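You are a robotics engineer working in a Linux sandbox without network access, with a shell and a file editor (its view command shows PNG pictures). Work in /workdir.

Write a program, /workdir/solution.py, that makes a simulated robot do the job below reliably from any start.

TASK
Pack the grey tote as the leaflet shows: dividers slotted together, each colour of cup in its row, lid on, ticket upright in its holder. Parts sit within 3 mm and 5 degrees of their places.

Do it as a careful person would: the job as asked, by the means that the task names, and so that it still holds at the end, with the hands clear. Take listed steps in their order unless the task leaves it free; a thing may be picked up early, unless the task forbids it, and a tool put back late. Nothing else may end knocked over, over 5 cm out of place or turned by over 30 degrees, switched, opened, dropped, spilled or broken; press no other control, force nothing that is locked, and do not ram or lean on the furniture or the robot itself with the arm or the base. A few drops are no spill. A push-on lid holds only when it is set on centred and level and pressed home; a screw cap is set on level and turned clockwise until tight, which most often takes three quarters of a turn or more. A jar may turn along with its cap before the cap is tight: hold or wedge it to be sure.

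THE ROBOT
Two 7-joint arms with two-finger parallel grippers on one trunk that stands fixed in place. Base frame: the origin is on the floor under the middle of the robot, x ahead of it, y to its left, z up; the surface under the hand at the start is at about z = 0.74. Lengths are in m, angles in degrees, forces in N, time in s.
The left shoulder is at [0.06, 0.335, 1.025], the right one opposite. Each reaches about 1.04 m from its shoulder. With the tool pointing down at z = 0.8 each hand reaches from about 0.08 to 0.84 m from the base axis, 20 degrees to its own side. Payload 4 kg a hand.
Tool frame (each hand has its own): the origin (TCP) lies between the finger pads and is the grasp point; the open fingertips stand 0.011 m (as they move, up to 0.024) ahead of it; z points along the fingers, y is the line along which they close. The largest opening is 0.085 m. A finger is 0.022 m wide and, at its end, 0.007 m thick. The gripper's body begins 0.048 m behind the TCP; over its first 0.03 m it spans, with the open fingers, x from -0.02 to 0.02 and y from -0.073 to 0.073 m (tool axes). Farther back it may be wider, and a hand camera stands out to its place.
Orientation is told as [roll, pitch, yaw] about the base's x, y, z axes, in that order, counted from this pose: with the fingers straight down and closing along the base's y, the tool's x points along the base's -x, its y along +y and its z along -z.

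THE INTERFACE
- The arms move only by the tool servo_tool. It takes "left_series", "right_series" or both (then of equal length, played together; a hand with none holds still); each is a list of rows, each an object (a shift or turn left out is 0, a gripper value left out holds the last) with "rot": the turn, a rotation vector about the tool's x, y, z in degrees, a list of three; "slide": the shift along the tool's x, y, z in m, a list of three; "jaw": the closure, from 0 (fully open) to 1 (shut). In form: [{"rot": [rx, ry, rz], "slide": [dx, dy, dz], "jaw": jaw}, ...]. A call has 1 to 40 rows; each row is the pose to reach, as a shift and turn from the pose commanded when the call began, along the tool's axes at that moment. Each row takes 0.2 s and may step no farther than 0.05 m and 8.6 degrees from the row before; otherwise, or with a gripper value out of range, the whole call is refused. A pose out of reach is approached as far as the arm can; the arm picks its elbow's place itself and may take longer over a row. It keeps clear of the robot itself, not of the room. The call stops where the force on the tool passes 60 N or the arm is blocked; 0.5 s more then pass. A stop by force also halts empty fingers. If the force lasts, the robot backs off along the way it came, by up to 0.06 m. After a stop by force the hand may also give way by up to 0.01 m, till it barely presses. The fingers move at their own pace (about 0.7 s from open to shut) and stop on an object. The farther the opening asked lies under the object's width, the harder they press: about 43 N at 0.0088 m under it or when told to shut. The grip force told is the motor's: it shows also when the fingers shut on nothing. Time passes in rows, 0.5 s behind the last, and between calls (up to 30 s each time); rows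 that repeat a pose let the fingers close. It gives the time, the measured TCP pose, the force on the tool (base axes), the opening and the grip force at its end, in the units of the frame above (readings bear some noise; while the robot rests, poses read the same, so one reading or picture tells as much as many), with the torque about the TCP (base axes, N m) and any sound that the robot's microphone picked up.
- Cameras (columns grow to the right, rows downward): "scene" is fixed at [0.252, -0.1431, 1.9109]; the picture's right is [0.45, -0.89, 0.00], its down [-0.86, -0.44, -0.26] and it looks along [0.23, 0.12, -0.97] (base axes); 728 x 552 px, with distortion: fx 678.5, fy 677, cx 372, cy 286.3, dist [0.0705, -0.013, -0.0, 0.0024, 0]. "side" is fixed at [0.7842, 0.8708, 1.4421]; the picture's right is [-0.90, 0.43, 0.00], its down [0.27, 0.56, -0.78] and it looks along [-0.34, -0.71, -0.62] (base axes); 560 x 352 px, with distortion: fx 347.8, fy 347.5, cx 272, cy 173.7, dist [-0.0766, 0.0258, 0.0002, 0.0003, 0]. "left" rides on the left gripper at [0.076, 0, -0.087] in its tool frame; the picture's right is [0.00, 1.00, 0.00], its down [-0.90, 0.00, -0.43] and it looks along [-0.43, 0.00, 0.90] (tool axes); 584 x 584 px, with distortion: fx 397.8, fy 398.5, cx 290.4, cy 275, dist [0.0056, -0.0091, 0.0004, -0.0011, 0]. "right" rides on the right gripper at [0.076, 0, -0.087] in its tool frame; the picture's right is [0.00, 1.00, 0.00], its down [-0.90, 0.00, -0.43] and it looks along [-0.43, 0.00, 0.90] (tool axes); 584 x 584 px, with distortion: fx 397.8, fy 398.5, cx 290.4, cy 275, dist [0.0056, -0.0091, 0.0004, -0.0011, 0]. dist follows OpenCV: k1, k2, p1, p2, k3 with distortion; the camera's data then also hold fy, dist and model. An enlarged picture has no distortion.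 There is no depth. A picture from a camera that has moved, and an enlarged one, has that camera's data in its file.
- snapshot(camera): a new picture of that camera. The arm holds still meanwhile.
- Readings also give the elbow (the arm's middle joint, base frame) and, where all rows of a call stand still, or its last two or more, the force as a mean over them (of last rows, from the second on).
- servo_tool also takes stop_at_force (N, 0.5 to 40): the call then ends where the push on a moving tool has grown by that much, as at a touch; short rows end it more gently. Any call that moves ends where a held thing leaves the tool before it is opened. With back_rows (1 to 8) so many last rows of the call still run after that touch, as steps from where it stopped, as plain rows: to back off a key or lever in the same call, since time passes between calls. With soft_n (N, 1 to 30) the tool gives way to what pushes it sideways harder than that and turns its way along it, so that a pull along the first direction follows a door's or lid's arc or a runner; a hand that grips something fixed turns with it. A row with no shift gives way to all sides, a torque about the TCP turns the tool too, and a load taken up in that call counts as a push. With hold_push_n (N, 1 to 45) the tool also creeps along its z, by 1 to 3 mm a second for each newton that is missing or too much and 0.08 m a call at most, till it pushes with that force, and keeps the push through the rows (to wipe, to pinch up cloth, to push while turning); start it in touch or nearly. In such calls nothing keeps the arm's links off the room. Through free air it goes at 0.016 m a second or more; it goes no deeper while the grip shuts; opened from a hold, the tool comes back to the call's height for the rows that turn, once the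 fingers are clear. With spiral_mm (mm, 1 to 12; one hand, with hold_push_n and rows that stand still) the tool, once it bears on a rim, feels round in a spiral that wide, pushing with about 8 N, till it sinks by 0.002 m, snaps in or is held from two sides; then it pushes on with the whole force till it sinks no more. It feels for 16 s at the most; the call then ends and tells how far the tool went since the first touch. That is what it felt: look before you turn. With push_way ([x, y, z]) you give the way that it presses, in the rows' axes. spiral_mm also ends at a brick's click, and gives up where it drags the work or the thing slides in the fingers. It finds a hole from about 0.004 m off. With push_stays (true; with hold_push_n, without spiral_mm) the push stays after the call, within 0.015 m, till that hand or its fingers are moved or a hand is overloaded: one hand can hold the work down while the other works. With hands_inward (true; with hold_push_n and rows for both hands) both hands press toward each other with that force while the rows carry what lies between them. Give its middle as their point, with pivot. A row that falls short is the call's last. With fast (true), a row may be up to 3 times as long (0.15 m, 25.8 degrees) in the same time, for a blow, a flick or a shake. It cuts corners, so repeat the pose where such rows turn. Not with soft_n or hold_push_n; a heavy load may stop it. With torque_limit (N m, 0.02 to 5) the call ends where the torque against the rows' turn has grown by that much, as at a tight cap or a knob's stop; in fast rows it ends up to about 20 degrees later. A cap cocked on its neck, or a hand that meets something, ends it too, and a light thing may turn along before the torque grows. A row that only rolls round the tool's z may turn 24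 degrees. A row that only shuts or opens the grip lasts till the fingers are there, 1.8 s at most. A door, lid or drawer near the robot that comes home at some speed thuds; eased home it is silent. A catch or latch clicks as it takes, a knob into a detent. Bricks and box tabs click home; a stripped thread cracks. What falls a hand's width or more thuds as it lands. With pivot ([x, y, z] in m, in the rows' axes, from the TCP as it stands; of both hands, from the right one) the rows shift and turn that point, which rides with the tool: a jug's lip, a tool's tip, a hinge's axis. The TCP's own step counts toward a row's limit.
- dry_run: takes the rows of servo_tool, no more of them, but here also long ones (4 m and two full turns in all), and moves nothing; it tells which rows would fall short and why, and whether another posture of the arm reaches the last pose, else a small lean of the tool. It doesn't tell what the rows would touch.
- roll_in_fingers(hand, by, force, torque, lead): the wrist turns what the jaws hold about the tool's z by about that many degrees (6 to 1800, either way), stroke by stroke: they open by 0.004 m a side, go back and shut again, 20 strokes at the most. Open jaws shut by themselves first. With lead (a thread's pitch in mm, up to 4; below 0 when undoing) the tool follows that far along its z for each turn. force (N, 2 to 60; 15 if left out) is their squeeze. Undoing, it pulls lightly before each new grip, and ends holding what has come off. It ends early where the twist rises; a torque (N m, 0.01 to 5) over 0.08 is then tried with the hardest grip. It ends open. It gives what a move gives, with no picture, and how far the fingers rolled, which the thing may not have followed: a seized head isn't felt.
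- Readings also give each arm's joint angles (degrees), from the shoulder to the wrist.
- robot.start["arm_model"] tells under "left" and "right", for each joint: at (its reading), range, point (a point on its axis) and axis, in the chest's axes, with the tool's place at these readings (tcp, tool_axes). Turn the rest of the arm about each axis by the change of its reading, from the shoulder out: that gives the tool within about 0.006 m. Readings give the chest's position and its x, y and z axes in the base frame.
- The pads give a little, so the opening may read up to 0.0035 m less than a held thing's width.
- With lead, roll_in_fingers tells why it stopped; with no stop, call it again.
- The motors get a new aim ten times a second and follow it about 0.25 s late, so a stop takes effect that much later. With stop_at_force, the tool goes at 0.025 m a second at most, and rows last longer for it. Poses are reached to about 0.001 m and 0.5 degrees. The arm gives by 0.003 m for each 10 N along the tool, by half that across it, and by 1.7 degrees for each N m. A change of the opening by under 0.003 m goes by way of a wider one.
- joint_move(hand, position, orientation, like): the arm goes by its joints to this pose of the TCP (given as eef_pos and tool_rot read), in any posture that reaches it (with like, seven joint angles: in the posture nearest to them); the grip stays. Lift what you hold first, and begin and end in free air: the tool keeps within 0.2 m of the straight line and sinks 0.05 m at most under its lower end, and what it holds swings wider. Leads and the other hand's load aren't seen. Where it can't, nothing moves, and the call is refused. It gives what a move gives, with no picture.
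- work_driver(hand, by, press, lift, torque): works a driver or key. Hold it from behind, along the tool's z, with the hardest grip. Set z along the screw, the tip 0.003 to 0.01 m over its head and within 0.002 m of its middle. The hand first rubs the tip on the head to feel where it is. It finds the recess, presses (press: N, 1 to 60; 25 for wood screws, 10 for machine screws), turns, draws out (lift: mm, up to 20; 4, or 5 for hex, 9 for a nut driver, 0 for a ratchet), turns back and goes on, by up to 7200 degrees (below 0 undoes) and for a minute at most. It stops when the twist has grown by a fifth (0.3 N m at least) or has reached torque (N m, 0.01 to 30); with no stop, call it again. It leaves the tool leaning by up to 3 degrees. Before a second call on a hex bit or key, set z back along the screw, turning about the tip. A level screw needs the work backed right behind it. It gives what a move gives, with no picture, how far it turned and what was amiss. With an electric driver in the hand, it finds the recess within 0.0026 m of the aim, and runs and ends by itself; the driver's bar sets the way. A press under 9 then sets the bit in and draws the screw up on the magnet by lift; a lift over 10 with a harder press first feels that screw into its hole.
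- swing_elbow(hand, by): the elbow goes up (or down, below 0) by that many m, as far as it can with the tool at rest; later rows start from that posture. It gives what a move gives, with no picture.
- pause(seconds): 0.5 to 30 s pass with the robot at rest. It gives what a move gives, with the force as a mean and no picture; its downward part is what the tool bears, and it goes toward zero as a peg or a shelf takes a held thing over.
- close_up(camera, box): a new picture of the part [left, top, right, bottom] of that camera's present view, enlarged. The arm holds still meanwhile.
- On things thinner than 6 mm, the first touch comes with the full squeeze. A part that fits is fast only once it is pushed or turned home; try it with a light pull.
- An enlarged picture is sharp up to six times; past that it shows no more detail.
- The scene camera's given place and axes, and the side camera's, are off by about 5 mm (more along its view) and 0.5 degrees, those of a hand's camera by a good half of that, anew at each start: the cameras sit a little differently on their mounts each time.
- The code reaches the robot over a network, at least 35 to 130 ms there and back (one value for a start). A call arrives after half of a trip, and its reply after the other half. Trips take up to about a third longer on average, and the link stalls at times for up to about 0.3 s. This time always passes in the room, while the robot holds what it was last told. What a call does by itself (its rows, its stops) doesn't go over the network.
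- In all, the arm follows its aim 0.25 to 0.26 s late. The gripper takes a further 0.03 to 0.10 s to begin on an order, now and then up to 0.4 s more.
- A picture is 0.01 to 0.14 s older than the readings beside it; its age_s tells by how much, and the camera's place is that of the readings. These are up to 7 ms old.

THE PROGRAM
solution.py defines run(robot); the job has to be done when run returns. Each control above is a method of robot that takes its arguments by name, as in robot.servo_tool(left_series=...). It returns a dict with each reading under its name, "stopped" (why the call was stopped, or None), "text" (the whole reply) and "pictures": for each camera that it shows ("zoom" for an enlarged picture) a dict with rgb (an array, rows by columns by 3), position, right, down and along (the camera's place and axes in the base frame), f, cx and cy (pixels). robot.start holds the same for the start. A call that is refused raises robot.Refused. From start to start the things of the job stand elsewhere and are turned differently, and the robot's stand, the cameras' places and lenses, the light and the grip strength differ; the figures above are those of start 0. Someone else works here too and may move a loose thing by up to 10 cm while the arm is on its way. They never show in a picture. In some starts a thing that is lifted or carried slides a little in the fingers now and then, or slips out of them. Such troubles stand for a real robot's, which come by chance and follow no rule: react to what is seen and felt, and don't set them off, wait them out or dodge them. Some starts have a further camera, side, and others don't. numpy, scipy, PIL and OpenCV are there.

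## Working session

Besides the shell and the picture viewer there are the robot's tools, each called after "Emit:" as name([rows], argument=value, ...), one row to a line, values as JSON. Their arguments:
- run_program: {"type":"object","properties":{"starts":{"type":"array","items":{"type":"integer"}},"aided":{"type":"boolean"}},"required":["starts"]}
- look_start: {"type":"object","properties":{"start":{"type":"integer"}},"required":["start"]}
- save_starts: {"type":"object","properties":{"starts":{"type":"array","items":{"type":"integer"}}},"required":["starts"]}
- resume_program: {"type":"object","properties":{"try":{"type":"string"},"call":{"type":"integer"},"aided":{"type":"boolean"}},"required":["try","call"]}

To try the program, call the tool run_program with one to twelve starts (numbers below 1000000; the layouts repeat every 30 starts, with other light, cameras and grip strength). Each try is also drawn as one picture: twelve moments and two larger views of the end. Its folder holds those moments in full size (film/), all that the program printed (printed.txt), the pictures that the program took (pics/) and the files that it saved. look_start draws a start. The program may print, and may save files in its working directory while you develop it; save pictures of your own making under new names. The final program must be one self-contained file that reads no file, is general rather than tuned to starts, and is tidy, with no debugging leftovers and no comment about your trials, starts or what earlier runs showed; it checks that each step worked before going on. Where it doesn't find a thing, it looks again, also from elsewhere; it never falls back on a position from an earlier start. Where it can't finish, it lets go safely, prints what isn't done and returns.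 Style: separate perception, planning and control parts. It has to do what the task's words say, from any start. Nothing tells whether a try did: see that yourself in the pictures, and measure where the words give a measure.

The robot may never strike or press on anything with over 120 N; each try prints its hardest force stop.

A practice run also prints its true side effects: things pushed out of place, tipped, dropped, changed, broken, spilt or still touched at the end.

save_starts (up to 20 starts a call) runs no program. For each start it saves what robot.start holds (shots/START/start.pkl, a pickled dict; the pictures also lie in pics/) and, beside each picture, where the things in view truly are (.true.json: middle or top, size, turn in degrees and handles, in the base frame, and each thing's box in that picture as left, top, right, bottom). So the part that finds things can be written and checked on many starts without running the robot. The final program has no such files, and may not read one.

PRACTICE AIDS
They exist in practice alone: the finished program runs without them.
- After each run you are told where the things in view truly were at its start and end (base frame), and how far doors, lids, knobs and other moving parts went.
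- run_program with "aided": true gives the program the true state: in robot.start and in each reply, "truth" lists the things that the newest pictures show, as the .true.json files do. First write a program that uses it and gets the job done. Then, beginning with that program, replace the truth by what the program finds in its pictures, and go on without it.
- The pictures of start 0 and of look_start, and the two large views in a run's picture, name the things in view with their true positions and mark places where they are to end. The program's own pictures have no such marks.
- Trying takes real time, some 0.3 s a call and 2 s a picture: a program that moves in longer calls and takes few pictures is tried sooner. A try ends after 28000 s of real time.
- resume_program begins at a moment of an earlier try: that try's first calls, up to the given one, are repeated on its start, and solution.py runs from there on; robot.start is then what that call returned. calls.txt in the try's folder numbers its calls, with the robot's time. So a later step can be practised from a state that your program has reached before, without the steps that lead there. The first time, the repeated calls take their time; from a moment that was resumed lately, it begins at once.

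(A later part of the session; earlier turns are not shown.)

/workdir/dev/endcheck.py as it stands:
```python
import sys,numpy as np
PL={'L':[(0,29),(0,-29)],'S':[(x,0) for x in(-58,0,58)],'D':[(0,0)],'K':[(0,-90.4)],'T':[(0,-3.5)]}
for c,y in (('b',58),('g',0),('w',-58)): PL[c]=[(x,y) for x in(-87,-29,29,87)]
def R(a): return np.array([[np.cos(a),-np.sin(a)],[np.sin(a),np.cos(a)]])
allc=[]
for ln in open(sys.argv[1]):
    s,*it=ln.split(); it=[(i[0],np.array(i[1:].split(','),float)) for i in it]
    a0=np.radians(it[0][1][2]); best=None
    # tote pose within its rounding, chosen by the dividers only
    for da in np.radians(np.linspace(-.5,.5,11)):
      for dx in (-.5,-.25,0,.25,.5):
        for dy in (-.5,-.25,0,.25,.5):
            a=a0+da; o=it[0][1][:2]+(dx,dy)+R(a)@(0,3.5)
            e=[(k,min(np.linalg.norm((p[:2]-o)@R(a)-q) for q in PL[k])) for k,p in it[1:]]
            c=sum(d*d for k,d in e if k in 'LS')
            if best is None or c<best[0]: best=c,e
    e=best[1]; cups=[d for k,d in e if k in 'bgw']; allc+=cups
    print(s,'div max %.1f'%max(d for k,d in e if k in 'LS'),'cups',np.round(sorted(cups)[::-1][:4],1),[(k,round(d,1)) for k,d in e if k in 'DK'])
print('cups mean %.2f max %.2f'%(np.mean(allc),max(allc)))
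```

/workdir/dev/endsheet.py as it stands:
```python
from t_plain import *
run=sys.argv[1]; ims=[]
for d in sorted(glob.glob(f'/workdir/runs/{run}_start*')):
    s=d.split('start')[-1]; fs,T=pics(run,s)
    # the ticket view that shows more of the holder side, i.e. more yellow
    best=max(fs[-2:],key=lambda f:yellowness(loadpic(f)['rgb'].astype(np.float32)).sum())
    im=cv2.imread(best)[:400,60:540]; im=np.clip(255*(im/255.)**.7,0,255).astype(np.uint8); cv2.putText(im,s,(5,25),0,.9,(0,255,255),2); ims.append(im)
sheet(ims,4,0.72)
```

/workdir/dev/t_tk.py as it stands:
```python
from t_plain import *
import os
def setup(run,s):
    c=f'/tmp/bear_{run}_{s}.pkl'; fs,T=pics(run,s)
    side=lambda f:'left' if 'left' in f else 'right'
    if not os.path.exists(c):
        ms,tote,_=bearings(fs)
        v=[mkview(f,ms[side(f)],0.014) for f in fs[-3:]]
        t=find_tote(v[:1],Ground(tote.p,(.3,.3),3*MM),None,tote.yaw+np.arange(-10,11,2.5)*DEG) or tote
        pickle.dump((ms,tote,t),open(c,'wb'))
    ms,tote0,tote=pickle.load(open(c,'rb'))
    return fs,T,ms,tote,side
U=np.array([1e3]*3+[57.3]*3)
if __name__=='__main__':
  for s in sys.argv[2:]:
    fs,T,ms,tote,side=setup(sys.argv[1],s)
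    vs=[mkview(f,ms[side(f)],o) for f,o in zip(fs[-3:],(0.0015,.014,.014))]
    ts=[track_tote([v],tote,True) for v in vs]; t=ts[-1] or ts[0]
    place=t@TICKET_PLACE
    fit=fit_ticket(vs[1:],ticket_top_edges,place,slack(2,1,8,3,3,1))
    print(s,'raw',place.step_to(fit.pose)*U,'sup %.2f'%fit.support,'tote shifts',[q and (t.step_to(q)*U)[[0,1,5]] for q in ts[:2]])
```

View /workdir/v/a.png

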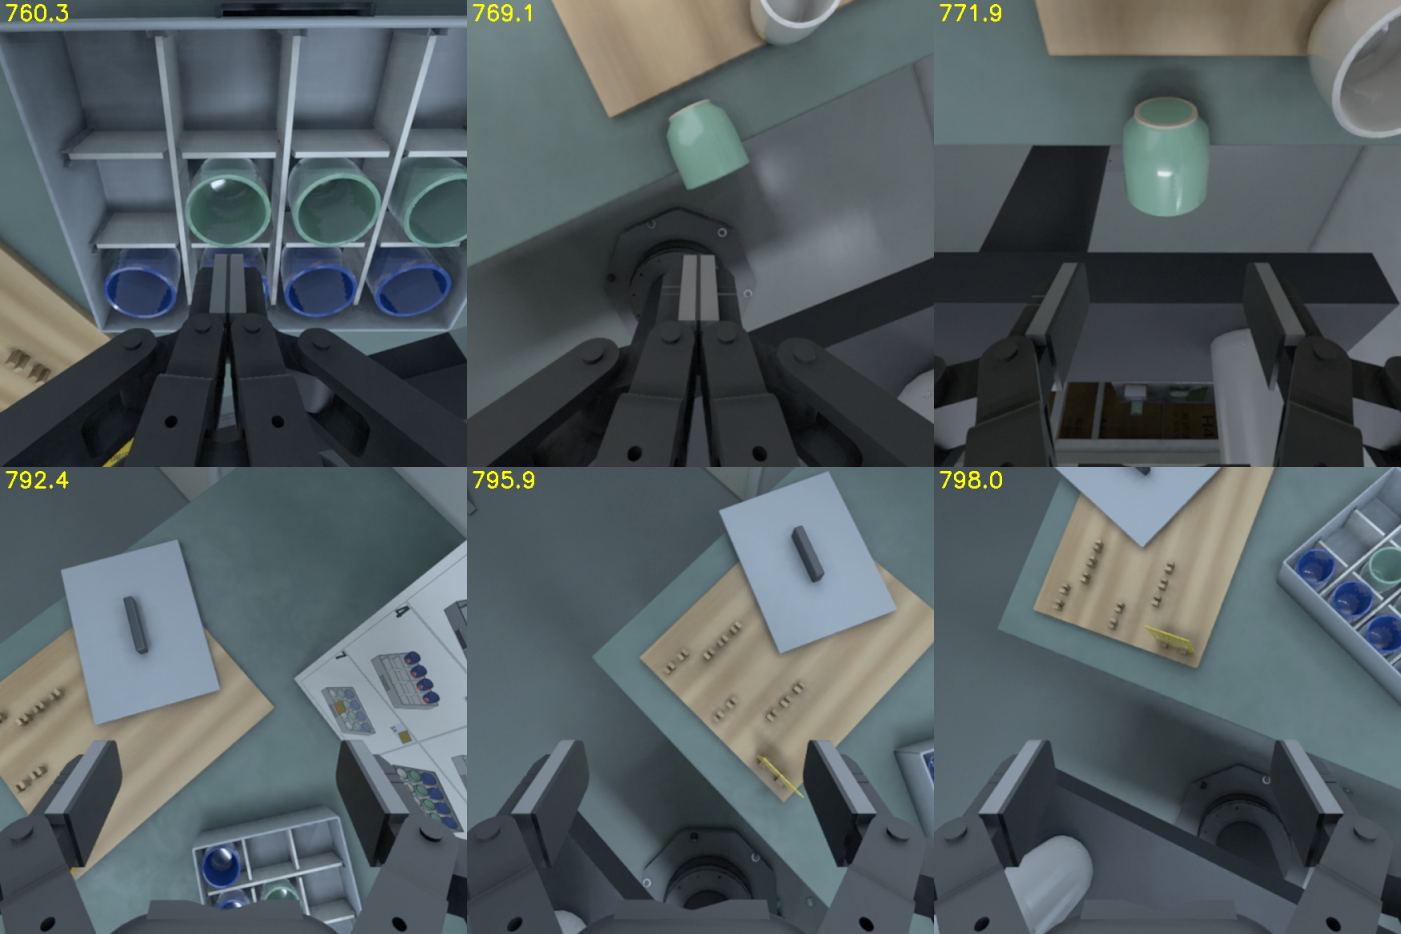

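Emit:
run_program(starts=[324,325,326,327,328,329,330,331,332,333,334,335])

```text
start 324: the program ran to its end; ended at 918 s after 548 calls; force stops 0; side effects: none; picture: runs/039_start324/film.png
truly, at the start (base frame, m): grey tote middle [0.598, -0.036, 0.769], turned 4.0 degrees; long divider middle [0.48, 0.252, 0.766], turned -88.0 degrees; long divider middle [0.506, 0.253, 0.766], turned -88.0 degrees; short divider middle [0.399, 0.287, 0.766], turned -88.0 degrees; short divider middle [0.425, 0.287, 0.766], turned -88.0 degrees; short divider middle [0.453, 0.251, 0.766], turned -88.0 degrees; white tasting cup middle [0.642, -0.57, 0.763], turned -115.0 degrees; white tasting cup middle [0.68, -0.234, 0.763], turned -56.0 degrees; white tasting cup middle [0.399, -0.108, 0.763], turned 95.0 degrees; white tasting cup middle [0.86, -0.349, 0.763], turned -28.0 degrees; green tasting cup middle [0.511, -0.324, 0.771], turned 135.0 degrees; green tasting cup middle [0.526, -0.456, 0.771], turned 157.0 degrees; green tasting cup middle [0.588, -0.35, 0.771], turned -113.0 degrees; green tasting cup middle [0.737, -0.551, 0.763], turned 113.0 degrees; blue tasting cup middle [0.52, -0.549, 0.763], turned -130.0 degrees; blue tasting cup middle [0.401, -0.451, 0.771], turned -171.0 degrees
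truly, at the end (base frame, m): grey tote middle [0.598, -0.038, 0.769], turned 4.0 degrees; long divider middle [0.596, -0.006, 0.762], turned 4.0 degrees; long divider middle [0.6, -0.063, 0.762], turned 4.0 degrees; short divider middle [0.598, -0.035, 0.762], turned -86.0 degrees; short divider middle [0.54, -0.038, 0.762], turned -86.0 degrees; short divider middle [0.656, -0.031, 0.762], turned -86.0 degrees; white tasting cup middle [0.514, -0.097, 0.767], turned 14.0 degrees; white tasting cup middle [0.632, -0.091, 0.767], turned -172.0 degrees; white tasting cup middle [0.69, -0.087, 0.767], turned -71.0 degrees; green tasting cup middle [0.57, -0.037, 0.767], turned -87.0 degrees; green tasting cup middle [0.51, -0.04, 0.767], turned -109.0 degrees; blue tasting cup middle [0.507, 0.017, 0.767], turned -15.0 degrees; blue tasting cup middle [0.564, 0.023, 0.767], turned 171.0 degrees; blue tasting cup middle [0.622, 0.026, 0.767], turned -8.0 degrees; blue tasting cup middle [0.681, 0.03, 0.767], turned -165.0 degrees; tote lid middle [0.599, -0.035, 0.807], turned 4.0 degrees
The tote is packed.

start 325: the program ran to its end; ended at 961 s after 554 calls; force stops 0; side effects: none; picture: runs/039_start325/film.png
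truly, at the start (base frame, m): grey tote middle [0.644, -0.029, 0.769], turned 87.0 degrees; long divider middle [0.527, 0.318, 0.766], turned -92.0 degrees; long divider middle [0.553, 0.317, 0.766], turned -92.0 degrees; short divider middle [0.448, 0.358, 0.766], turned -92.0 degrees; short divider middle [0.475, 0.357, 0.766], turned -92.0 degrees; short divider middle [0.5, 0.319, 0.766], turned -92.0 degrees; white tasting cup middle [0.458, -0.344, 0.771], turned 44.0 degrees; white tasting cup middle [0.701, -0.538, 0.763], turned 66.0 degrees; white tasting cup middle [0.615, -0.23, 0.771], turned 149.0 degrees; white tasting cup middle [0.624, -0.513, 0.763], turned -85.0 degrees; green tasting cup middle [0.482, -0.17, 0.763], turned -158.0 degrees; green tasting cup middle [0.868, -0.367, 0.763], turned -174.0 degrees; green tasting cup middle [0.826, -0.457, 0.761], turned -79.0 degrees; green tasting cup middle [0.665, -0.433, 0.771], turned -89.0 degrees; blue tasting cup middle [0.677, -0.341, 0.771], turned -109.0 degrees; blue tasting cup middle [0.566, -0.354, 0.771], turned 69.0 degrees
truly, at the end (base frame, m): grey tote middle [0.648, -0.031, 0.769], turned 87.0 degrees; long divider middle [0.616, -0.029, 0.762], turned -93.0 degrees; short divider middle [0.645, -0.031, 0.762], turned 177.0 degrees; short divider middle [0.642, -0.089, 0.762], turned 177.0 degrees; short divider middle [0.648, 0.027, 0.762], turned -3.0 degrees; white tasting cup middle [0.708, 0.054, 0.767], turned 177.0 degrees; white tasting cup middle [0.698, -0.121, 0.767], turned 66.0 degrees; white tasting cup middle [0.701, -0.063, 0.767], turned -170.0 degrees; white tasting cup middle [0.705, -0.005, 0.767], turned 22.0 degrees; green tasting cup middle [0.64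, -0.119, 0.767], turned -50.0 degrees; green tasting cup middle [0.646, -0.001, 0.767], turned 138.0 degrees; green tasting cup middle [0.649, 0.057, 0.767], turned 29.0 degrees; green tasting cup middle [0.642, -0.059, 0.767], turned -48.0 degrees; blue tasting cup middle [0.592, 0.06, 0.767], turned -23.0 degrees; blue tasting cup middle [0.588, 0.001, 0.767], turned 131.0 degrees; blue tasting cup middle [0.585, -0.057, 0.767], turned 39.0 degrees
The tote is packed.

start 326: the program ran to its end; ended at 924 s after 545 calls; force stops 0; side effects: none; picture: runs/039_start326/film.png
truly, at the start (base frame, m): grey tote middle [0.532, -0.041, 0.769], turned 7.0 degrees; long divider middle [0.477, 0.346, 0.766], turned -89.0 degrees; long divider middle [0.504, 0.346, 0.766], turned -89.0 degrees; short divider middle [0.397, 0.382, 0.766], turned -89.0 degrees; short divider middle [0.424, 0.382, 0.766], turned -89.0 degrees; short divider middle [0.451, 0.345, 0.766], turned -89.0 degrees; white tasting cup middle [0.594, -0.537, 0.763], turned 163.0 degrees; white tasting cup middle [0.48, -0.418, 0.771], turned -16.0 degrees; white tasting cup middle [0.371, -0.26, 0.763], turned -93.0 degrees; white tasting cup middle [0.737, -0.517, 0.763], turned -34.0 degrees; green tasting cup middle [0.475, -0.33, 0.771], turned -66.0 degrees; green tasting cup middle [0.816, -0.391, 0.763], turned 150.0 degrees; green tasting cup middle [0.499, -0.532, 0.763], turned -37.0 degrees; green tasting cup middle [0.566, -0.434, 0.771], turned 151.0 degrees; blue tasting cup middle [0.415, -0.536, 0.763], turned 170.0 degrees; blue tasting cup middle [0.372, -0.364, 0.763], turned 157.0 degrees
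truly, at the end (base frame, m): grey tote middle [0.537, -0.042, 0.769], turned 7.0 degrees; long divider middle [0.534, -0.01, 0.762], turned -173.0 degrees; long divider middle [0.541, -0.068, 0.762], turned -173.0 degrees; short divider middle [0.537, -0.038, 0.762], turned 97.0 degrees; short divider middle [0.48, -0.045, 0.762], turned 97.0 degrees; short divider middle [0.595, -0.032, 0.762], turned 97.0 degrees; white tasting cup middle [0.458, -0.106, 0.767], turned -101.0 degrees; white tasting cup middle [0.515, -0.101, 0.767], turned 123.0 degrees; white tasting cup middle [0.631, -0.087, 0.767], turned 24.0 degrees; green tasting cup middle [0.624, -0.029, 0.767], turned 144.0 degrees; green tasting cup middle [0.451, -0.048, 0.767], turned -127.0 degrees; blue tasting cup middle [0.501, 0.017, 0.767], turned 128.0 degrees; blue tasting cup middle [0.617, 0.028, 0.767], turned 93.0 degrees; blue tasting cup middle [0.56, 0.023, 0.767], turned -108.0 degrees; blue tasting cup middle [0.444, 0.009, 0.767], turned 67.0 degrees; tote lid middle [0.538, -0.038, 0.807], turned -173.0 degrees
a blue cup: the blue cup is no longer where it was
The tote is packed.

start 327: the program ran to its end; ended at 882 s after 518 calls; force stops 0; side effects: none; picture: runs/039_start327/film.png
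truly, at the start (base frame, m): grey tote middle [0.542, 0.038, 0.769], turned -91.0 degrees; long divider middle [0.482, 0.354, 0.766], turned -91.0 degrees; long divider middle [0.508, 0.353, 0.766], turned -91.0 degrees; short divider middle [0.403, 0.393, 0.766], turned -91.0 degrees; short divider middle [0.429, 0.392, 0.766], turned -91.0 degrees; short divider middle [0.455, 0.354, 0.766], turned -91.0 degrees; white tasting cup middle [0.614, -0.459, 0.763], turned -20.0 degrees; white tasting cup middle [0.439, -0.424, 0.771], turned -92.0 degrees; white tasting cup middle [0.388, -0.038, 0.763], turned -44.0 degrees; white tasting cup middle [0.739, -0.444, 0.763], turned -69.0 degrees; green tasting cup middle [0.488, -0.241, 0.771], turned -93.0 degrees; green tasting cup middle [0.605, -0.24, 0.771], turned -96.0 degrees; green tasting cup middle [0.702, -0.199, 0.771], turned -3.0 degrees; green tasting cup middle [0.461, -0.133, 0.763], turned -130.0 degrees; blue tasting cup middle [0.37, -0.467, 0.763], turned -87.0 degrees; blue tasting cup middle [0.847, -0.253, 0.763], turned -56.0 degrees
truly, at the end (base frame, m): grey tote middle [0.542, 0.033, 0.769], turned -92.0 degrees; long divider middle [0.575, 0.032, 0.762], turned 87.0 degrees; long divider middle [0.517, 0.035, 0.762], turned -93.0 degrees; short divider middle [0.546, 0.033, 0.762], turned 178.0 degrees; short divider middle [0.549, 0.091, 0.762], turned 177.0 degrees; short divider middle [0.543, -0.025, 0.762], turned -2.0 degrees; white tasting cup middle [0.491, 0.122, 0.767], turned -162.0 degrees; white tasting cup middle [0.486, 0.007, 0.767], turned -51.0 degrees; white tasting cup middle [0.488, 0.065, 0.767], turned -51.0 degrees; white tasting cup middle [0.483, -0.052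, 0.767], turned 108.0 degrees; green tasting cup middle [0.542, -0.055, 0.767], turned 60.0 degrees; green tasting cup middle [0.547, 0.061, 0.767], turned 59.0 degrees; green tasting cup middle [0.549, 0.12, 0.767], turned 150.0 degrees; green tasting cup middle [0.545, 0.003, 0.767], turned -110.0 degrees; blue tasting cup middle [0.604, 0.001, 0.767], turned 18.0 degrees; blue tasting cup middle [0.601, -0.057, 0.767], turned -138.0 degrees
The tote is packed.

start 328: the program ran to its end; ended at 1003 s after 619 calls; force stops 0; side effects: none; picture: runs/039_start328/film.png
truly, at the start (base frame, m): grey tote middle [0.594, 0.033, 0.769], turned -89.0 degrees; long divider middle [0.466, 0.357, 0.766], turned -91.0 degrees; long divider middle [0.492, 0.357, 0.766], turned -91.0 degrees; short divider middle [0.387, 0.397, 0.766], turned -91.0 degrees; short divider middle [0.414, 0.396, 0.766], turned -91.0 degrees; short divider middle [0.439, 0.358, 0.766], turned -91.0 degrees; white tasting cup middle [0.662, -0.145, 0.763], turned -166.0 degrees; white tasting cup middle [0.649, -0.49, 0.763], turned -8.0 degrees; white tasting cup middle [0.493, -0.137, 0.763], turned -153.0 degrees; white tasting cup middle [0.579, -0.399, 0.771], turned -150.0 degrees; green tasting cup middle [0.77, -0.278, 0.763], turned 87.0 degrees; green tasting cup middle [0.558, -0.317, 0.771], turned -7.0 degrees; green tasting cup middle [0.53, -0.481, 0.763], turned 174.0 degrees; green tasting cup middle [0.446, -0.318, 0.771], turned -124.0 degrees; blue tasting cup middle [0.436, -0.42, 0.771], turned -22.0 degrees; blue tasting cup middle [0.422, 0.017, 0.763], turned -20.0 degrees
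truly, at the end (base frame, m): grey tote middle [0.596, 0.029, 0.769], turned -90.0 degrees; long divider middle [0.628, 0.03, 0.762], turned 90.0 degrees; long divider middle [0.57, 0.029, 0.762], turned 90.0 degrees; short divider middle [0.599, 0.029, 0.762], turned -180.0 degrees; short divider middle [0.599, 0.087, 0.762], turned -180.0 degrees; short divider middle [0.599, -0.029, 0.762], turned -180.0 degrees; white tasting cup middle [0.54, 0.059, 0.767], turned -117.0 degrees; white tasting cup middle [0.54, 0.0, 0.767], turned -79.0 degrees; white tasting cup middle [0.542, -0.058, 0.767], turned -131.0 degrees; white tasting cup middle [0.541, 0.116, 0.767], turned -105.0 degrees; green tasting cup middle [0.599, -0.057, 0.767], turned 69.0 degrees; green tasting cup middle [0.598, 0.116, 0.767], turned 150.0 degrees; green tasting cup middle [0.6, 0.057, 0.767], turned -6.0 degrees; green tasting cup middle [0.599, 0.0, 0.767], turned 34.0 degrees; blue tasting cup middle [0.657, 0.058, 0.767], turned 65.0 degrees; blue tasting cup middle [0.656, 0.116, 0.767], turned 4.0 degrees
The tote is packed.

start 329: the program ran to its end; ended at 1319 s after 813 calls; force stops 0; side effects: none; picture: runs/039_start329/film.png
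truly, at the start (base frame, m): grey tote middle [0.647, 0.129, 0.769], turned 2.0 degrees; long divider middle [0.53, 0.516, 0.766], turned -92.0 degrees; long divider middle [0.556, 0.515, 0.766], turned -92.0 degrees; short divider middle [0.452, 0.556, 0.766], turned -92.0 degrees; short divider middle [0.478, 0.555, 0.766], turned -92.0 degrees; short divider middle [0.503, 0.517, 0.766], turned -92.0 degrees; white tasting cup middle [0.552, -0.142, 0.771], turned -11.0 degrees; white tasting cup middle [0.51, -0.018, 0.763], turned -119.0 degrees; white tasting cup middle [0.454, -0.328, 0.771], turned 125.0 degrees; white tasting cup middle [0.729, -0.151, 0.771], turned 13.0 degrees; green tasting cup middle [0.595, -0.042, 0.763], turned -55.0 degrees; green tasting cup middle [0.921, -0.277, 0.763], turned -53.0 degrees; green tasting cup middle [0.824, -0.308, 0.763], turned 139.0 degrees; green tasting cup middle [0.419, -0.102, 0.763], turned -117.0 degrees; blue tasting cup middle [0.418, -0.238, 0.763], turned -165.0 degrees; blue tasting cup middle [0.474, 0.118, 0.763], turned -178.0 degrees
truly, at the end (base frame, m): grey tote middle [0.65, 0.125, 0.769], turned 2.0 degrees; long divider middle [0.649, 0.157, 0.762], turned -178.0 degrees; long divider middle [0.651, 0.099, 0.762], turned -178.0 degrees; short divider middle [0.65, 0.128, 0.762], turned 92.0 degrees; short divider middle [0.592, 0.127, 0.762], turned 91.0 degrees; short divider middle [0.708, 0.13, 0.762], turned 92.0 degrees; white tasting cup middle [0.564, 0.068, 0.767], turned -141.0 degrees; white tasting cup middle [0.74, 0.072, 0.767], turned 46.0 degrees; white tasting cup middle [0.623, 0.069, 0.767], turned 15.0 degrees; green tasting cup middle [0.737, 0.131, 0.767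], turned 41.0 degrees; green tasting cup middle [0.68, 0.129, 0.767], turned -164.0 degrees; green tasting cup middle [0.621, 0.128, 0.767], turned -72.0 degrees; blue tasting cup middle [0.736, 0.189, 0.767], turned -105.0 degrees; blue tasting cup middle [0.562, 0.185, 0.767], turned 93.0 degrees; blue tasting cup middle [0.62, 0.187, 0.767], turned -164.0 degrees; blue tasting cup middle [0.679, 0.187, 0.767], turned 115.0 degrees
a blue cup: the blue cup is no longer where it was
a blue cup: the blue cup is no longer where it was
a green cup: the green cup is no longer where it was
The tote is packed.

start 330: the program ran to its end; ended at 979 s after 594 calls; force stops 0; side effects: none; picture: runs/039_start330/film.png
truly, at the start (base frame, m): grey tote middle [0.485, 0.059, 0.769], turned 96.0 degrees; long divider middle [0.467, 0.365, 0.766], turned -90.0 degrees; long divider middle [0.493, 0.365, 0.766], turned -90.0 degrees; short divider middle [0.388, 0.403, 0.766], turned -90.0 degrees; short divider middle [0.414, 0.403, 0.766], turned -90.0 degrees; short divider middle [0.44, 0.365, 0.766], turned -90.0 degrees; white tasting cup middle [0.552, -0.121, 0.763], turned -129.0 degrees; white tasting cup middle [0.507, -0.217, 0.771], turned 5.0 degrees; white tasting cup middle [0.575, -0.385, 0.771], turned 126.0 degrees; white tasting cup middle [0.856, -0.349, 0.763], turned 29.0 degrees; green tasting cup middle [0.369, -0.372, 0.763], turned -11.0 degrees; green tasting cup middle [0.404, -0.179, 0.771], turned -128.0 degrees; green tasting cup middle [0.697, -0.125, 0.763], turned -164.0 degrees; green tasting cup middle [0.499, -0.386, 0.771], turned 173.0 degrees; blue tasting cup middle [0.577, -0.218, 0.771], turned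 44.0 degrees; blue tasting cup middle [0.66, -0.495, 0.763], turned -99.0 degrees
truly, at the end (base frame, m): grey tote middle [0.482, 0.064, 0.769], turned 96.0 degrees; long divider middle [0.45, 0.061, 0.762], turned 97.0 degrees; long divider middle [0.508, 0.067, 0.762], turned 96.0 degrees; short divider middle [0.479, 0.064, 0.762], turned -174.0 degrees; short divider middle [0.485, 0.006, 0.762], turned -174.0 degrees; short divider middle [0.473, 0.122, 0.762], turned -174.0 degrees; white tasting cup middle [0.54, 0.043, 0.767], turned -123.0 degrees; white tasting cup middle [0.533, 0.1, 0.767], turned -124.0 degrees; white tasting cup middle [0.547, -0.017, 0.767], turned 155.0 degrees; white tasting cup middle [0.527, 0.157, 0.767], turned 38.0 degrees; green tasting cup middle [0.469, 0.151, 0.767], turned -78.0 degrees; green tasting cup middle [0.488, -0.024, 0.767], turned -57.0 degrees; green tasting cup middle [0.476, 0.093, 0.767], turned -134.0 degrees; green tasting cup middle [0.482, 0.035, 0.767], turned 157.0 degrees; blue tasting cup middle [0.424, 0.029, 0.767], turned 5.0 degrees; blue tasting cup middle [0.418, 0.087, 0.767], turned 176.0 degrees
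The tote is packed.

start 331: the program ran to its end; ended at 1112 s after 635 calls; force stops 0; side effects: none; picture: runs/039_start331/film.png
truly, at the start (base frame, m): grey tote middle [0.587, -0.02, 0.769], turned 25.0 degrees; long divider middle [0.523, 0.352, 0.766], turned -89.0 degrees; long divider middle [0.549, 0.353, 0.766], turned -89.0 degrees; short divider middle [0.443, 0.389, 0.766], turned -89.0 degrees; short divider middle [0.469, 0.389, 0.766], turned -89.0 degrees; short divider middle [0.496, 0.352, 0.766], turned -89.0 degrees; white tasting cup middle [0.52, -0.529, 0.761], turned 15.0 degrees; white tasting cup middle [0.443, -0.539, 0.763], turned -74.0 degrees; white tasting cup middle [0.663, -0.24, 0.771], turned -73.0 degrees; white tasting cup middle [0.726, -0.528, 0.761], turned 12.0 degrees; green tasting cup middle [0.572, -0.238, 0.771], turned -16.0 degrees; green tasting cup middle [0.685, -0.416, 0.771], turned -32.0 degrees; green tasting cup middle [0.641, -0.497, 0.763], turned 144.0 degrees; green tasting cup middle [0.492, -0.176, 0.761], turned 1.0 degrees; blue tasting cup middle [0.556, -0.356, 0.771], turned -14.0 degrees; blue tasting cup middle [0.824, -0.336, 0.761], turned 104.0 degrees
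truly, at the end (base frame, m): grey tote middle [0.591, -0.026, 0.769], turned 25.0 degrees; long divider middle [0.578, 0.002, 0.762], turned -155.0 degrees; long divider middle [0.602, -0.05, 0.762], turned -155.0 degrees; short divider middle [0.59, -0.024, 0.762], turned 115.0 degrees; short divider middle [0.537, -0.048, 0.762], turned 115.0 degrees; short divider middle [0.643, 0.001, 0.762], turned 115.0 degrees; white tasting cup middle [0.641, -0.065, 0.767], turned 102.0 degrees; white tasting cup middle [0.588, -0.09, 0.767], turned 15.0 degrees; white tasting cup middle [0.535, -0.113, 0.767], turned 19.0 degrees; white tasting cup middle [0.693, -0.04, 0.767], turned 100.0 degrees; green tasting cup middle [0.51, -0.06, 0.767], turned 35.0 degrees; green tasting cup middle [0.616, -0.01, 0.767], turned 16.0 degrees; green tasting cup middle [0.565, -0.036, 0.767], turned -169.0 degrees; green tasting cup middle [0.668, 0.013, 0.767], turned -81.0 degrees; blue tasting cup middle [0.486, -0.008, 0.767], turned 78.0 degrees; blue tasting cup middle [0.645, 0.066, 0.767], turned -122.0 degrees
The tote is packed.

start 332: the program ran to its end; ended at 1071 s after 662 calls; force stops 0; side effects: none; picture: runs/039_start332/film.png
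truly, at the start (base frame, m): grey tote middle [0.605, 0.057, 0.769], turned -102.0 degrees; long divider middle [0.52, 0.371, 0.766], turned -90.0 degrees; long divider middle [0.547, 0.371, 0.766], turned -90.0 degrees; short divider middle [0.44, 0.408, 0.766], turned -90.0 degrees; short divider middle [0.467, 0.408, 0.766], turned -90.0 degrees; short divider middle [0.494, 0.371, 0.766], turned -90.0 degrees; white tasting cup middle [0.705, -0.411, 0.771], turned -27.0 degrees; white tasting cup middle [0.534, -0.125, 0.761], turned 4.0 degrees; white tasting cup middle [0.446, 0.001, 0.763], turned -168.0 degrees; white tasting cup middle [0.541, -0.492, 0.763], turned -169.0 degrees; green tasting cup middle [0.636, -0.144, 0.763], turned 29.0 degrees; green tasting cup middle [0.625, -0.269, 0.771], turned 31.0 degrees; green tasting cup middle [0.559, -0.382, 0.771], turned 142.0 degrees; green tasting cup middle [0.459, -0.196, 0.771], turned -149.0 degrees; blue tasting cup middle [0.48, -0.421, 0.771], turned 2.0 degrees; blue tasting cup middle [0.707, -0.126, 0.763], turned 4.0 degrees
truly, at the end (base frame, m): grey tote middle [0.606, 0.063, 0.769], turned -101.0 degrees; long divider middle [0.638, 0.056, 0.762], turned 79.0 degrees; long divider middle [0.581, 0.068, 0.762], turned 79.0 degrees; short divider middle [0.61, 0.061, 0.762], turned 169.0 degrees; short divider middle [0.621, 0.119, 0.762], turned 169.0 degrees; short divider middle [0.598, 0.005, 0.762], turned 169.0 degrees; white tasting cup middle [0.535, -0.011, 0.767], turned 34.0 degrees; white tasting cup middle [0.569, 0.16, 0.767], turned 112.0 degrees; white tasting cup middle [0.557, 0.103, 0.767], turned 44.0 degrees; green tasting cup middle [0.603, 0.033, 0.767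], turned 175.0 degrees; green tasting cup middle [0.614, 0.092, 0.767], turned -71.0 degrees; green tasting cup middle [0.592, -0.024, 0.767], turned -28.0 degrees; blue tasting cup middle [0.66, 0.023, 0.767], turned 58.0 degrees; blue tasting cup middle [0.685, 0.136, 0.767], turned 85.0 degrees; blue tasting cup middle [0.673, 0.078, 0.767], turned -118.0 degrees; blue tasting cup middle [0.649, -0.035, 0.767], turned -133.0 degrees
a blue cup: the blue cup slipped in the fingers
a blue cup: the blue cup is no longer where it was
The tote is packed.

start 333: the program ran to its end; ended at 1096 s after 663 calls; force stops 0; side effects: none; picture: runs/039_start333/film.png
truly, at the start (base frame, m): grey tote middle [0.566, -0.042, 0.769], turned -17.0 degrees; long divider middle [0.602, 0.313, 0.766], turned -94.0 degrees; long divider middle [0.629, 0.312, 0.766], turned -94.0 degrees; short divider middle [0.525, 0.356, 0.766], turned -94.0 degrees; short divider middle [0.552, 0.354, 0.766], turned -94.0 degrees; short divider middle [0.576, 0.315, 0.766], turned -94.0 degrees; white tasting cup middle [0.421, -0.266, 0.763], turned -87.0 degrees; white tasting cup middle [0.495, -0.42, 0.771], turned 161.0 degrees; white tasting cup middle [0.514, -0.588, 0.761], turned 11.0 degrees; white tasting cup middle [0.619, -0.573, 0.763], turned -66.0 degrees; green tasting cup middle [0.654, -0.341, 0.771], turned 152.0 degrees; green tasting cup middle [0.732, -0.593, 0.763], turned -173.0 degrees; green tasting cup middle [0.754, -0.482, 0.771], turned 60.0 degrees; green tasting cup middle [0.886, -0.372, 0.763], turned 68.0 degrees; blue tasting cup middle [0.636, -0.442, 0.771], turned 64.0 degrees; blue tasting cup middle [0.511, -0.243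, 0.763], turned 103.0 degrees
truly, at the end (base frame, m): grey tote middle [0.571, -0.045, 0.769], turned -17.0 degrees; long divider middle [0.581, -0.014, 0.762], turned 163.0 degrees; long divider middle [0.563, -0.07, 0.762], turned 162.0 degrees; short divider middle [0.572, -0.042, 0.762], turned 73.0 degrees; short divider middle [0.517, -0.024, 0.762], turned 73.0 degrees; short divider middle [0.627, -0.06, 0.762], turned 72.0 degrees; white tasting cup middle [0.526, -0.089, 0.767], turned -84.0 degrees; white tasting cup middle [0.471, -0.071, 0.767], turned 30.0 degrees; green tasting cup middle [0.489, -0.015, 0.767], turned 179.0 degrees; green tasting cup middle [0.544, -0.032, 0.767], turned -53.0 degrees; green tasting cup middle [0.6, -0.05, 0.767], turned 173.0 degrees; green tasting cup middle [0.655, -0.068, 0.767], turned -36.0 degrees; blue tasting cup middle [0.616, 0.005, 0.767], turned -179.0 degrees; blue tasting cup middle [0.507, 0.039, 0.767], turned 157.0 degrees; blue tasting cup middle [0.561, 0.022, 0.767], turned -152.0 degrees; tote lid middle [0.572, -0.042, 0.807], turned 163.0 degrees
The tote is packed.

start 334: the program ran to its end; ended at 1032 s after 594 calls; force stops 0; side effects: none; picture: runs/039_start334/film.png
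truly, at the start (base frame, m): grey tote middle [0.689, -0.012, 0.769], turned -95.0 degrees; long divider middle [0.58, 0.321, 0.766], turned -93.0 degrees; long divider middle [0.606, 0.32, 0.766], turned -93.0 degrees; short divider middle [0.503, 0.363, 0.766], turned -93.0 degrees; short divider middle [0.529, 0.361, 0.766], turned -93.0 degrees; short divider middle [0.554, 0.323, 0.766], turned -93.0 degrees; white tasting cup middle [0.454, -0.368, 0.761], turned -93.0 degrees; white tasting cup middle [0.929, -0.3, 0.763], turned -69.0 degrees; white tasting cup middle [0.615, -0.244, 0.771], turned 57.0 degrees; white tasting cup middle [0.907, -0.52, 0.763], turned -120.0 degrees; green tasting cup middle [0.51, -0.019, 0.763], turned 91.0 degrees; green tasting cup middle [0.669, -0.347, 0.771], turned 149.0 degrees; green tasting cup middle [0.756, -0.436, 0.771], turned -19.0 degrees; green tasting cup middle [0.771, -0.195, 0.763], turned -35.0 degrees; blue tasting cup middle [0.474, -0.463, 0.763], turned 50.0 degrees; blue tasting cup middle [0.529, -0.152, 0.763], turned -95.0 degrees
truly, at the end (base frame, m): grey tote middle [0.688, -0.017, 0.769], turned -95.0 degrees; long divider middle [0.721, -0.02, 0.762], turned 85.0 degrees; long divider middle [0.663, -0.015, 0.762], turned 85.0 degrees; short divider middle [0.692, -0.018, 0.762], turned 175.0 degrees; short divider middle [0.696, 0.04, 0.762], turned 175.0 degrees; short divider middle [0.687, -0.076, 0.762], turned 175.0 degrees; white tasting cup middle [0.626, -0.099, 0.767], turned -26.0 degrees; white tasting cup middle [0.631, -0.042, 0.767], turned 14.0 degrees; white tasting cup middle [0.64, 0.075, 0.767], turned -151.0 degrees; white tasting cup middle [0.637, 0.016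, 0.767], turned 35.0 degrees; green tasting cup middle [0.699, 0.071, 0.767], turned -73.0 degrees; green tasting cup middle [0.689, -0.046, 0.767], turned -59.0 degrees; green tasting cup middle [0.694, 0.01, 0.767], turned 68.0 degrees; green tasting cup middle [0.683, -0.105, 0.767], turned -130.0 degrees; blue tasting cup middle [0.743, -0.109, 0.767], turned 139.0 degrees; blue tasting cup middle [0.747, -0.052, 0.767], turned -37.0 degrees
The tote is packed.

start 335: the program ran to its end; ended at 1034 s after 685 calls; force stops 0; side effects: none; picture: runs/039_start335/film.png
truly, at the start (base frame, m): grey tote middle [0.6, 0.063, 0.769], turned -168.0 degrees; long divider middle [0.584, 0.352, 0.766], turned -90.0 degrees; long divider middle [0.611, 0.352, 0.766], turned -90.0 degrees; short divider middle [0.505, 0.39, 0.766], turned -90.0 degrees; short divider middle [0.531, 0.39, 0.766], turned -90.0 degrees; short divider middle [0.558, 0.352, 0.766], turned -90.0 degrees; white tasting cup middle [0.52, -0.481, 0.763], turned -111.0 degrees; white tasting cup middle [0.656, -0.487, 0.763], turned 173.0 degrees; white tasting cup middle [0.509, -0.215, 0.771], turned 91.0 degrees; white tasting cup middle [0.793, -0.476, 0.763], turned -53.0 degrees; green tasting cup middle [0.455, -0.301, 0.761], turned -92.0 degrees; green tasting cup middle [0.789, -0.327, 0.771], turned -71.0 degrees; green tasting cup middle [0.563, -0.379, 0.771], turned -169.0 degrees; green tasting cup middle [0.785, -0.134, 0.763], turned -23.0 degrees; blue tasting cup middle [0.55, -0.114, 0.763], turned 145.0 degrees; blue tasting cup middle [0.788, 0.039, 0.763], turned 74.0 degrees
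truly, at the end (base frame, m): grey tote middle [0.606, 0.056, 0.769], turned -168.0 degrees; long divider middle [0.613, 0.024, 0.762], turned -168.0 degrees; long divider middle [0.6, 0.081, 0.762], turned -168.0 degrees; short divider middle [0.607, 0.053, 0.762], turned 102.0 degrees; short divider middle [0.663, 0.065, 0.762], turned 102.0 degrees; short divider middle [0.549, 0.04, 0.762], turned 102.0 degrees; white tasting cup middle [0.622, 0.116, 0.767], turned 33.0 degrees; white tasting cup middle [0.681, 0.128, 0.767], turned -63.0 degrees; white tasting cup middle [0.565, 0.105, 0.767], turned 99.0 degrees; white tasting cup middle [0.509, 0.091, 0.767], turned 93.0 degrees; green tasting cup middle [0.521, 0.035, 0.767], turned -94.0 degrees; green tasting cup middle [0.578, 0.046, 0.767], turned -56.0 degrees; green tasting cup middle [0.634, 0.059, 0.767], turned -66.0 degrees; blue tasting cup middle [0.648, 0.001, 0.767], turned 45.0 degrees; blue tasting cup middle [0.534, -0.023, 0.767], turned -34.0 degrees; blue tasting cup middle [0.59, -0.011, 0.767], turned 32.0 degrees
The tote is packed.
```

```bash
cd /workdir; cat > dev/truth039.txt <<'EOF'
324 T598,-38,4 L596,-6 L600,-63 S598,-35 S540,-38 S656,-31 w514,-97 w632,-91 w690,-87 g570,-37 g510,-40 b507,17 b564,23 b622,26 b681,30 D599,-35
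325 T648,-31,87 L616,-29 S645,-31 S642,-89 S648,27 w708,54 w698,-121 w701,-63 w705,-5 g640,-119 g646,-1 g649,57 g642,-59 b592,60 b588,1 b585,-57
326 T537,-42,7 L534,-10 L541,-68 S537,-38 S480,-45 S595,-32 w458,-106 w515,-101 w631,-87 g624,-29 g451,-48 b501,17 b617,28 b560,23 b444,9 D538,-38
327 T542,33,-92 L575,32 L517,35 S546,33 S549,91 S543,-25 w491,122 w486,7 w488,65 w483,-52 g542,-55 g547,61 g549,120 g545,3 b604,1 b601,-57
328 T596,29,-90 L628,30 L570,29 S599,29 S599,87 S599,-29 w540,59 w540,0 w542,-58 w541,116 g599,-57 g598,116 g600,57 g599,0 b657,58 b656,116
329 T650,125,2 L649,157 L651,99 S650,128 S592,127 S708,130 w564,68 w740,72 w623,69 g737,131 g680,129 g621,128 b736,189 b562,185 b620,187 b679,187
330 T482,64,96 L450,61 L508,67 S479,64 S485,6 S473,122 w540,43 w533,100 w547,-17 w527,157 g469,151 g488,-24 g476,93 g482,35 b424,29 b418,87
331 T591,-26,25 L578,2 L602,-50 S590,-24 S537,-48 S643,1 w641,-65 w588,-90 w535,-113 w693,-40 g510,-60 g616,-10 g565,-36 g668,13 b486,-8 b645,66
332 T606,63,-101 L638,56 L581,68 S610,61 S621,119 S598,5 w535,-11 w569,160 w557,103 g603,33 g614,92 g592,-24 b660,23 b685,136 b673,78 b649,-35
333 T571,-45,-17 L581,-14 L563,-70 S572,-42 S517,-24 S627,-60 w526,-89 w471,-71 g489,-15 g544,-32 g600,-50 g655,-68 b616,5 b507,39 b561,22 D572,-42
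334 T688,-17,-95 L721,-20 L663,-15 S692,-18 S696,40 S687,-76 w626,-99 w631,-42 w640,75 w637,16 g699,71 g689,-46 g694,10 g683,-105 b743,-109 b747,-52
335 T606,56,-168 L613,24 L600,81 S607,53 S663,65 S549,40 w622,116 w681,128 w565,105 w509,91 g521,35 g578,46 g634,59 b648,1 b534,-23 b590,-11
EOF
python3 dev/endcheck.py dev/truth039.txt; cd dev; python3 endsheet.py 039; python3 t_tk.py 039 324 325 326 327 328 329 330 331 332 333 334 335 | cut -c1-60
```

```text
324 div max 0.5 cups [2.  1.6 1.5 1.4] [('D', np.float64(1.1))]
325 div max 0.3 cups [1.7 1.4 1.1 1.1] []
326 div max 0.9 cups [1.6 1.4 1.1 1. ] [('D', np.float64(1.0))]
327 div max 0.6 cups [1.5 1.4 1.4 1.2] []
328 div max 0.6 cups [1.7 1.3 1.1 0.8] []
329 div max 0.4 cups [1.7 1.7 1.7 1.4] []
330 div max 0.4 cups [2.  1.5 1.4 1.4] []
331 div max 1.0 cups [1.9 1.4 1.2 1.2] []
332 div max 0.9 cups [2.3 2.  1.8 1.4] []
333 div max 0.7 cups [1.3 1.2 1.1 0.8] [('D', np.float64(0.1))]
334 div max 0.5 cups [2.1 2.  1.7 1.5] []
335 div max 0.9 cups [2.2 2.1 1.4 1.4] []
cups mean 1.04 max 2.30
324 raw [-0.66  0.04  0.43 -0.58  0.01 -0.05] sup 0.90 tote 
325 raw [ 1.02 -0.09 -0.45 -0.34 -0.02 -0.16] sup 0.94 tote 
326 raw [ 1.04  0.04 -0.95  0.57 -0.04  0.13] sup 0.85 tote 
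327 raw [-0.93  0.11 -0.82  0.69 -0.07 -0.06] sup 0.91 tote 
328 raw [ 0.4   0.07  0.66 -0.56  0.   -0.16] sup 0.85 tote 
329 raw [ 1.12 -0.15  0.42  0.85 -0.06  0.08] sup 0.90 tote 
330 raw [ 0.33 -0.13  0.56  0.72 -0.06  0.06] sup 0.97 tote 
331 raw [ 0.72 -0.03  0.57 -0.41 -0.01  0.19] sup 0.88 tote 
332 raw [ 0.14  0.06 -0.15  0.55  0.11 -0.4 ] sup 0.88 tote 
333 raw [ 0.64  0.02  1.12  0.4   0.16 -0.13] sup 0.94 tote 
334 raw [ 0.22 -0.03 -0.49  0.5   0.07 -0.18] sup 0.86 tote 
335 raw [-0.27 -0.19 -0.5   0.51 -0.04  0.23] sup 0.97 tote 
```

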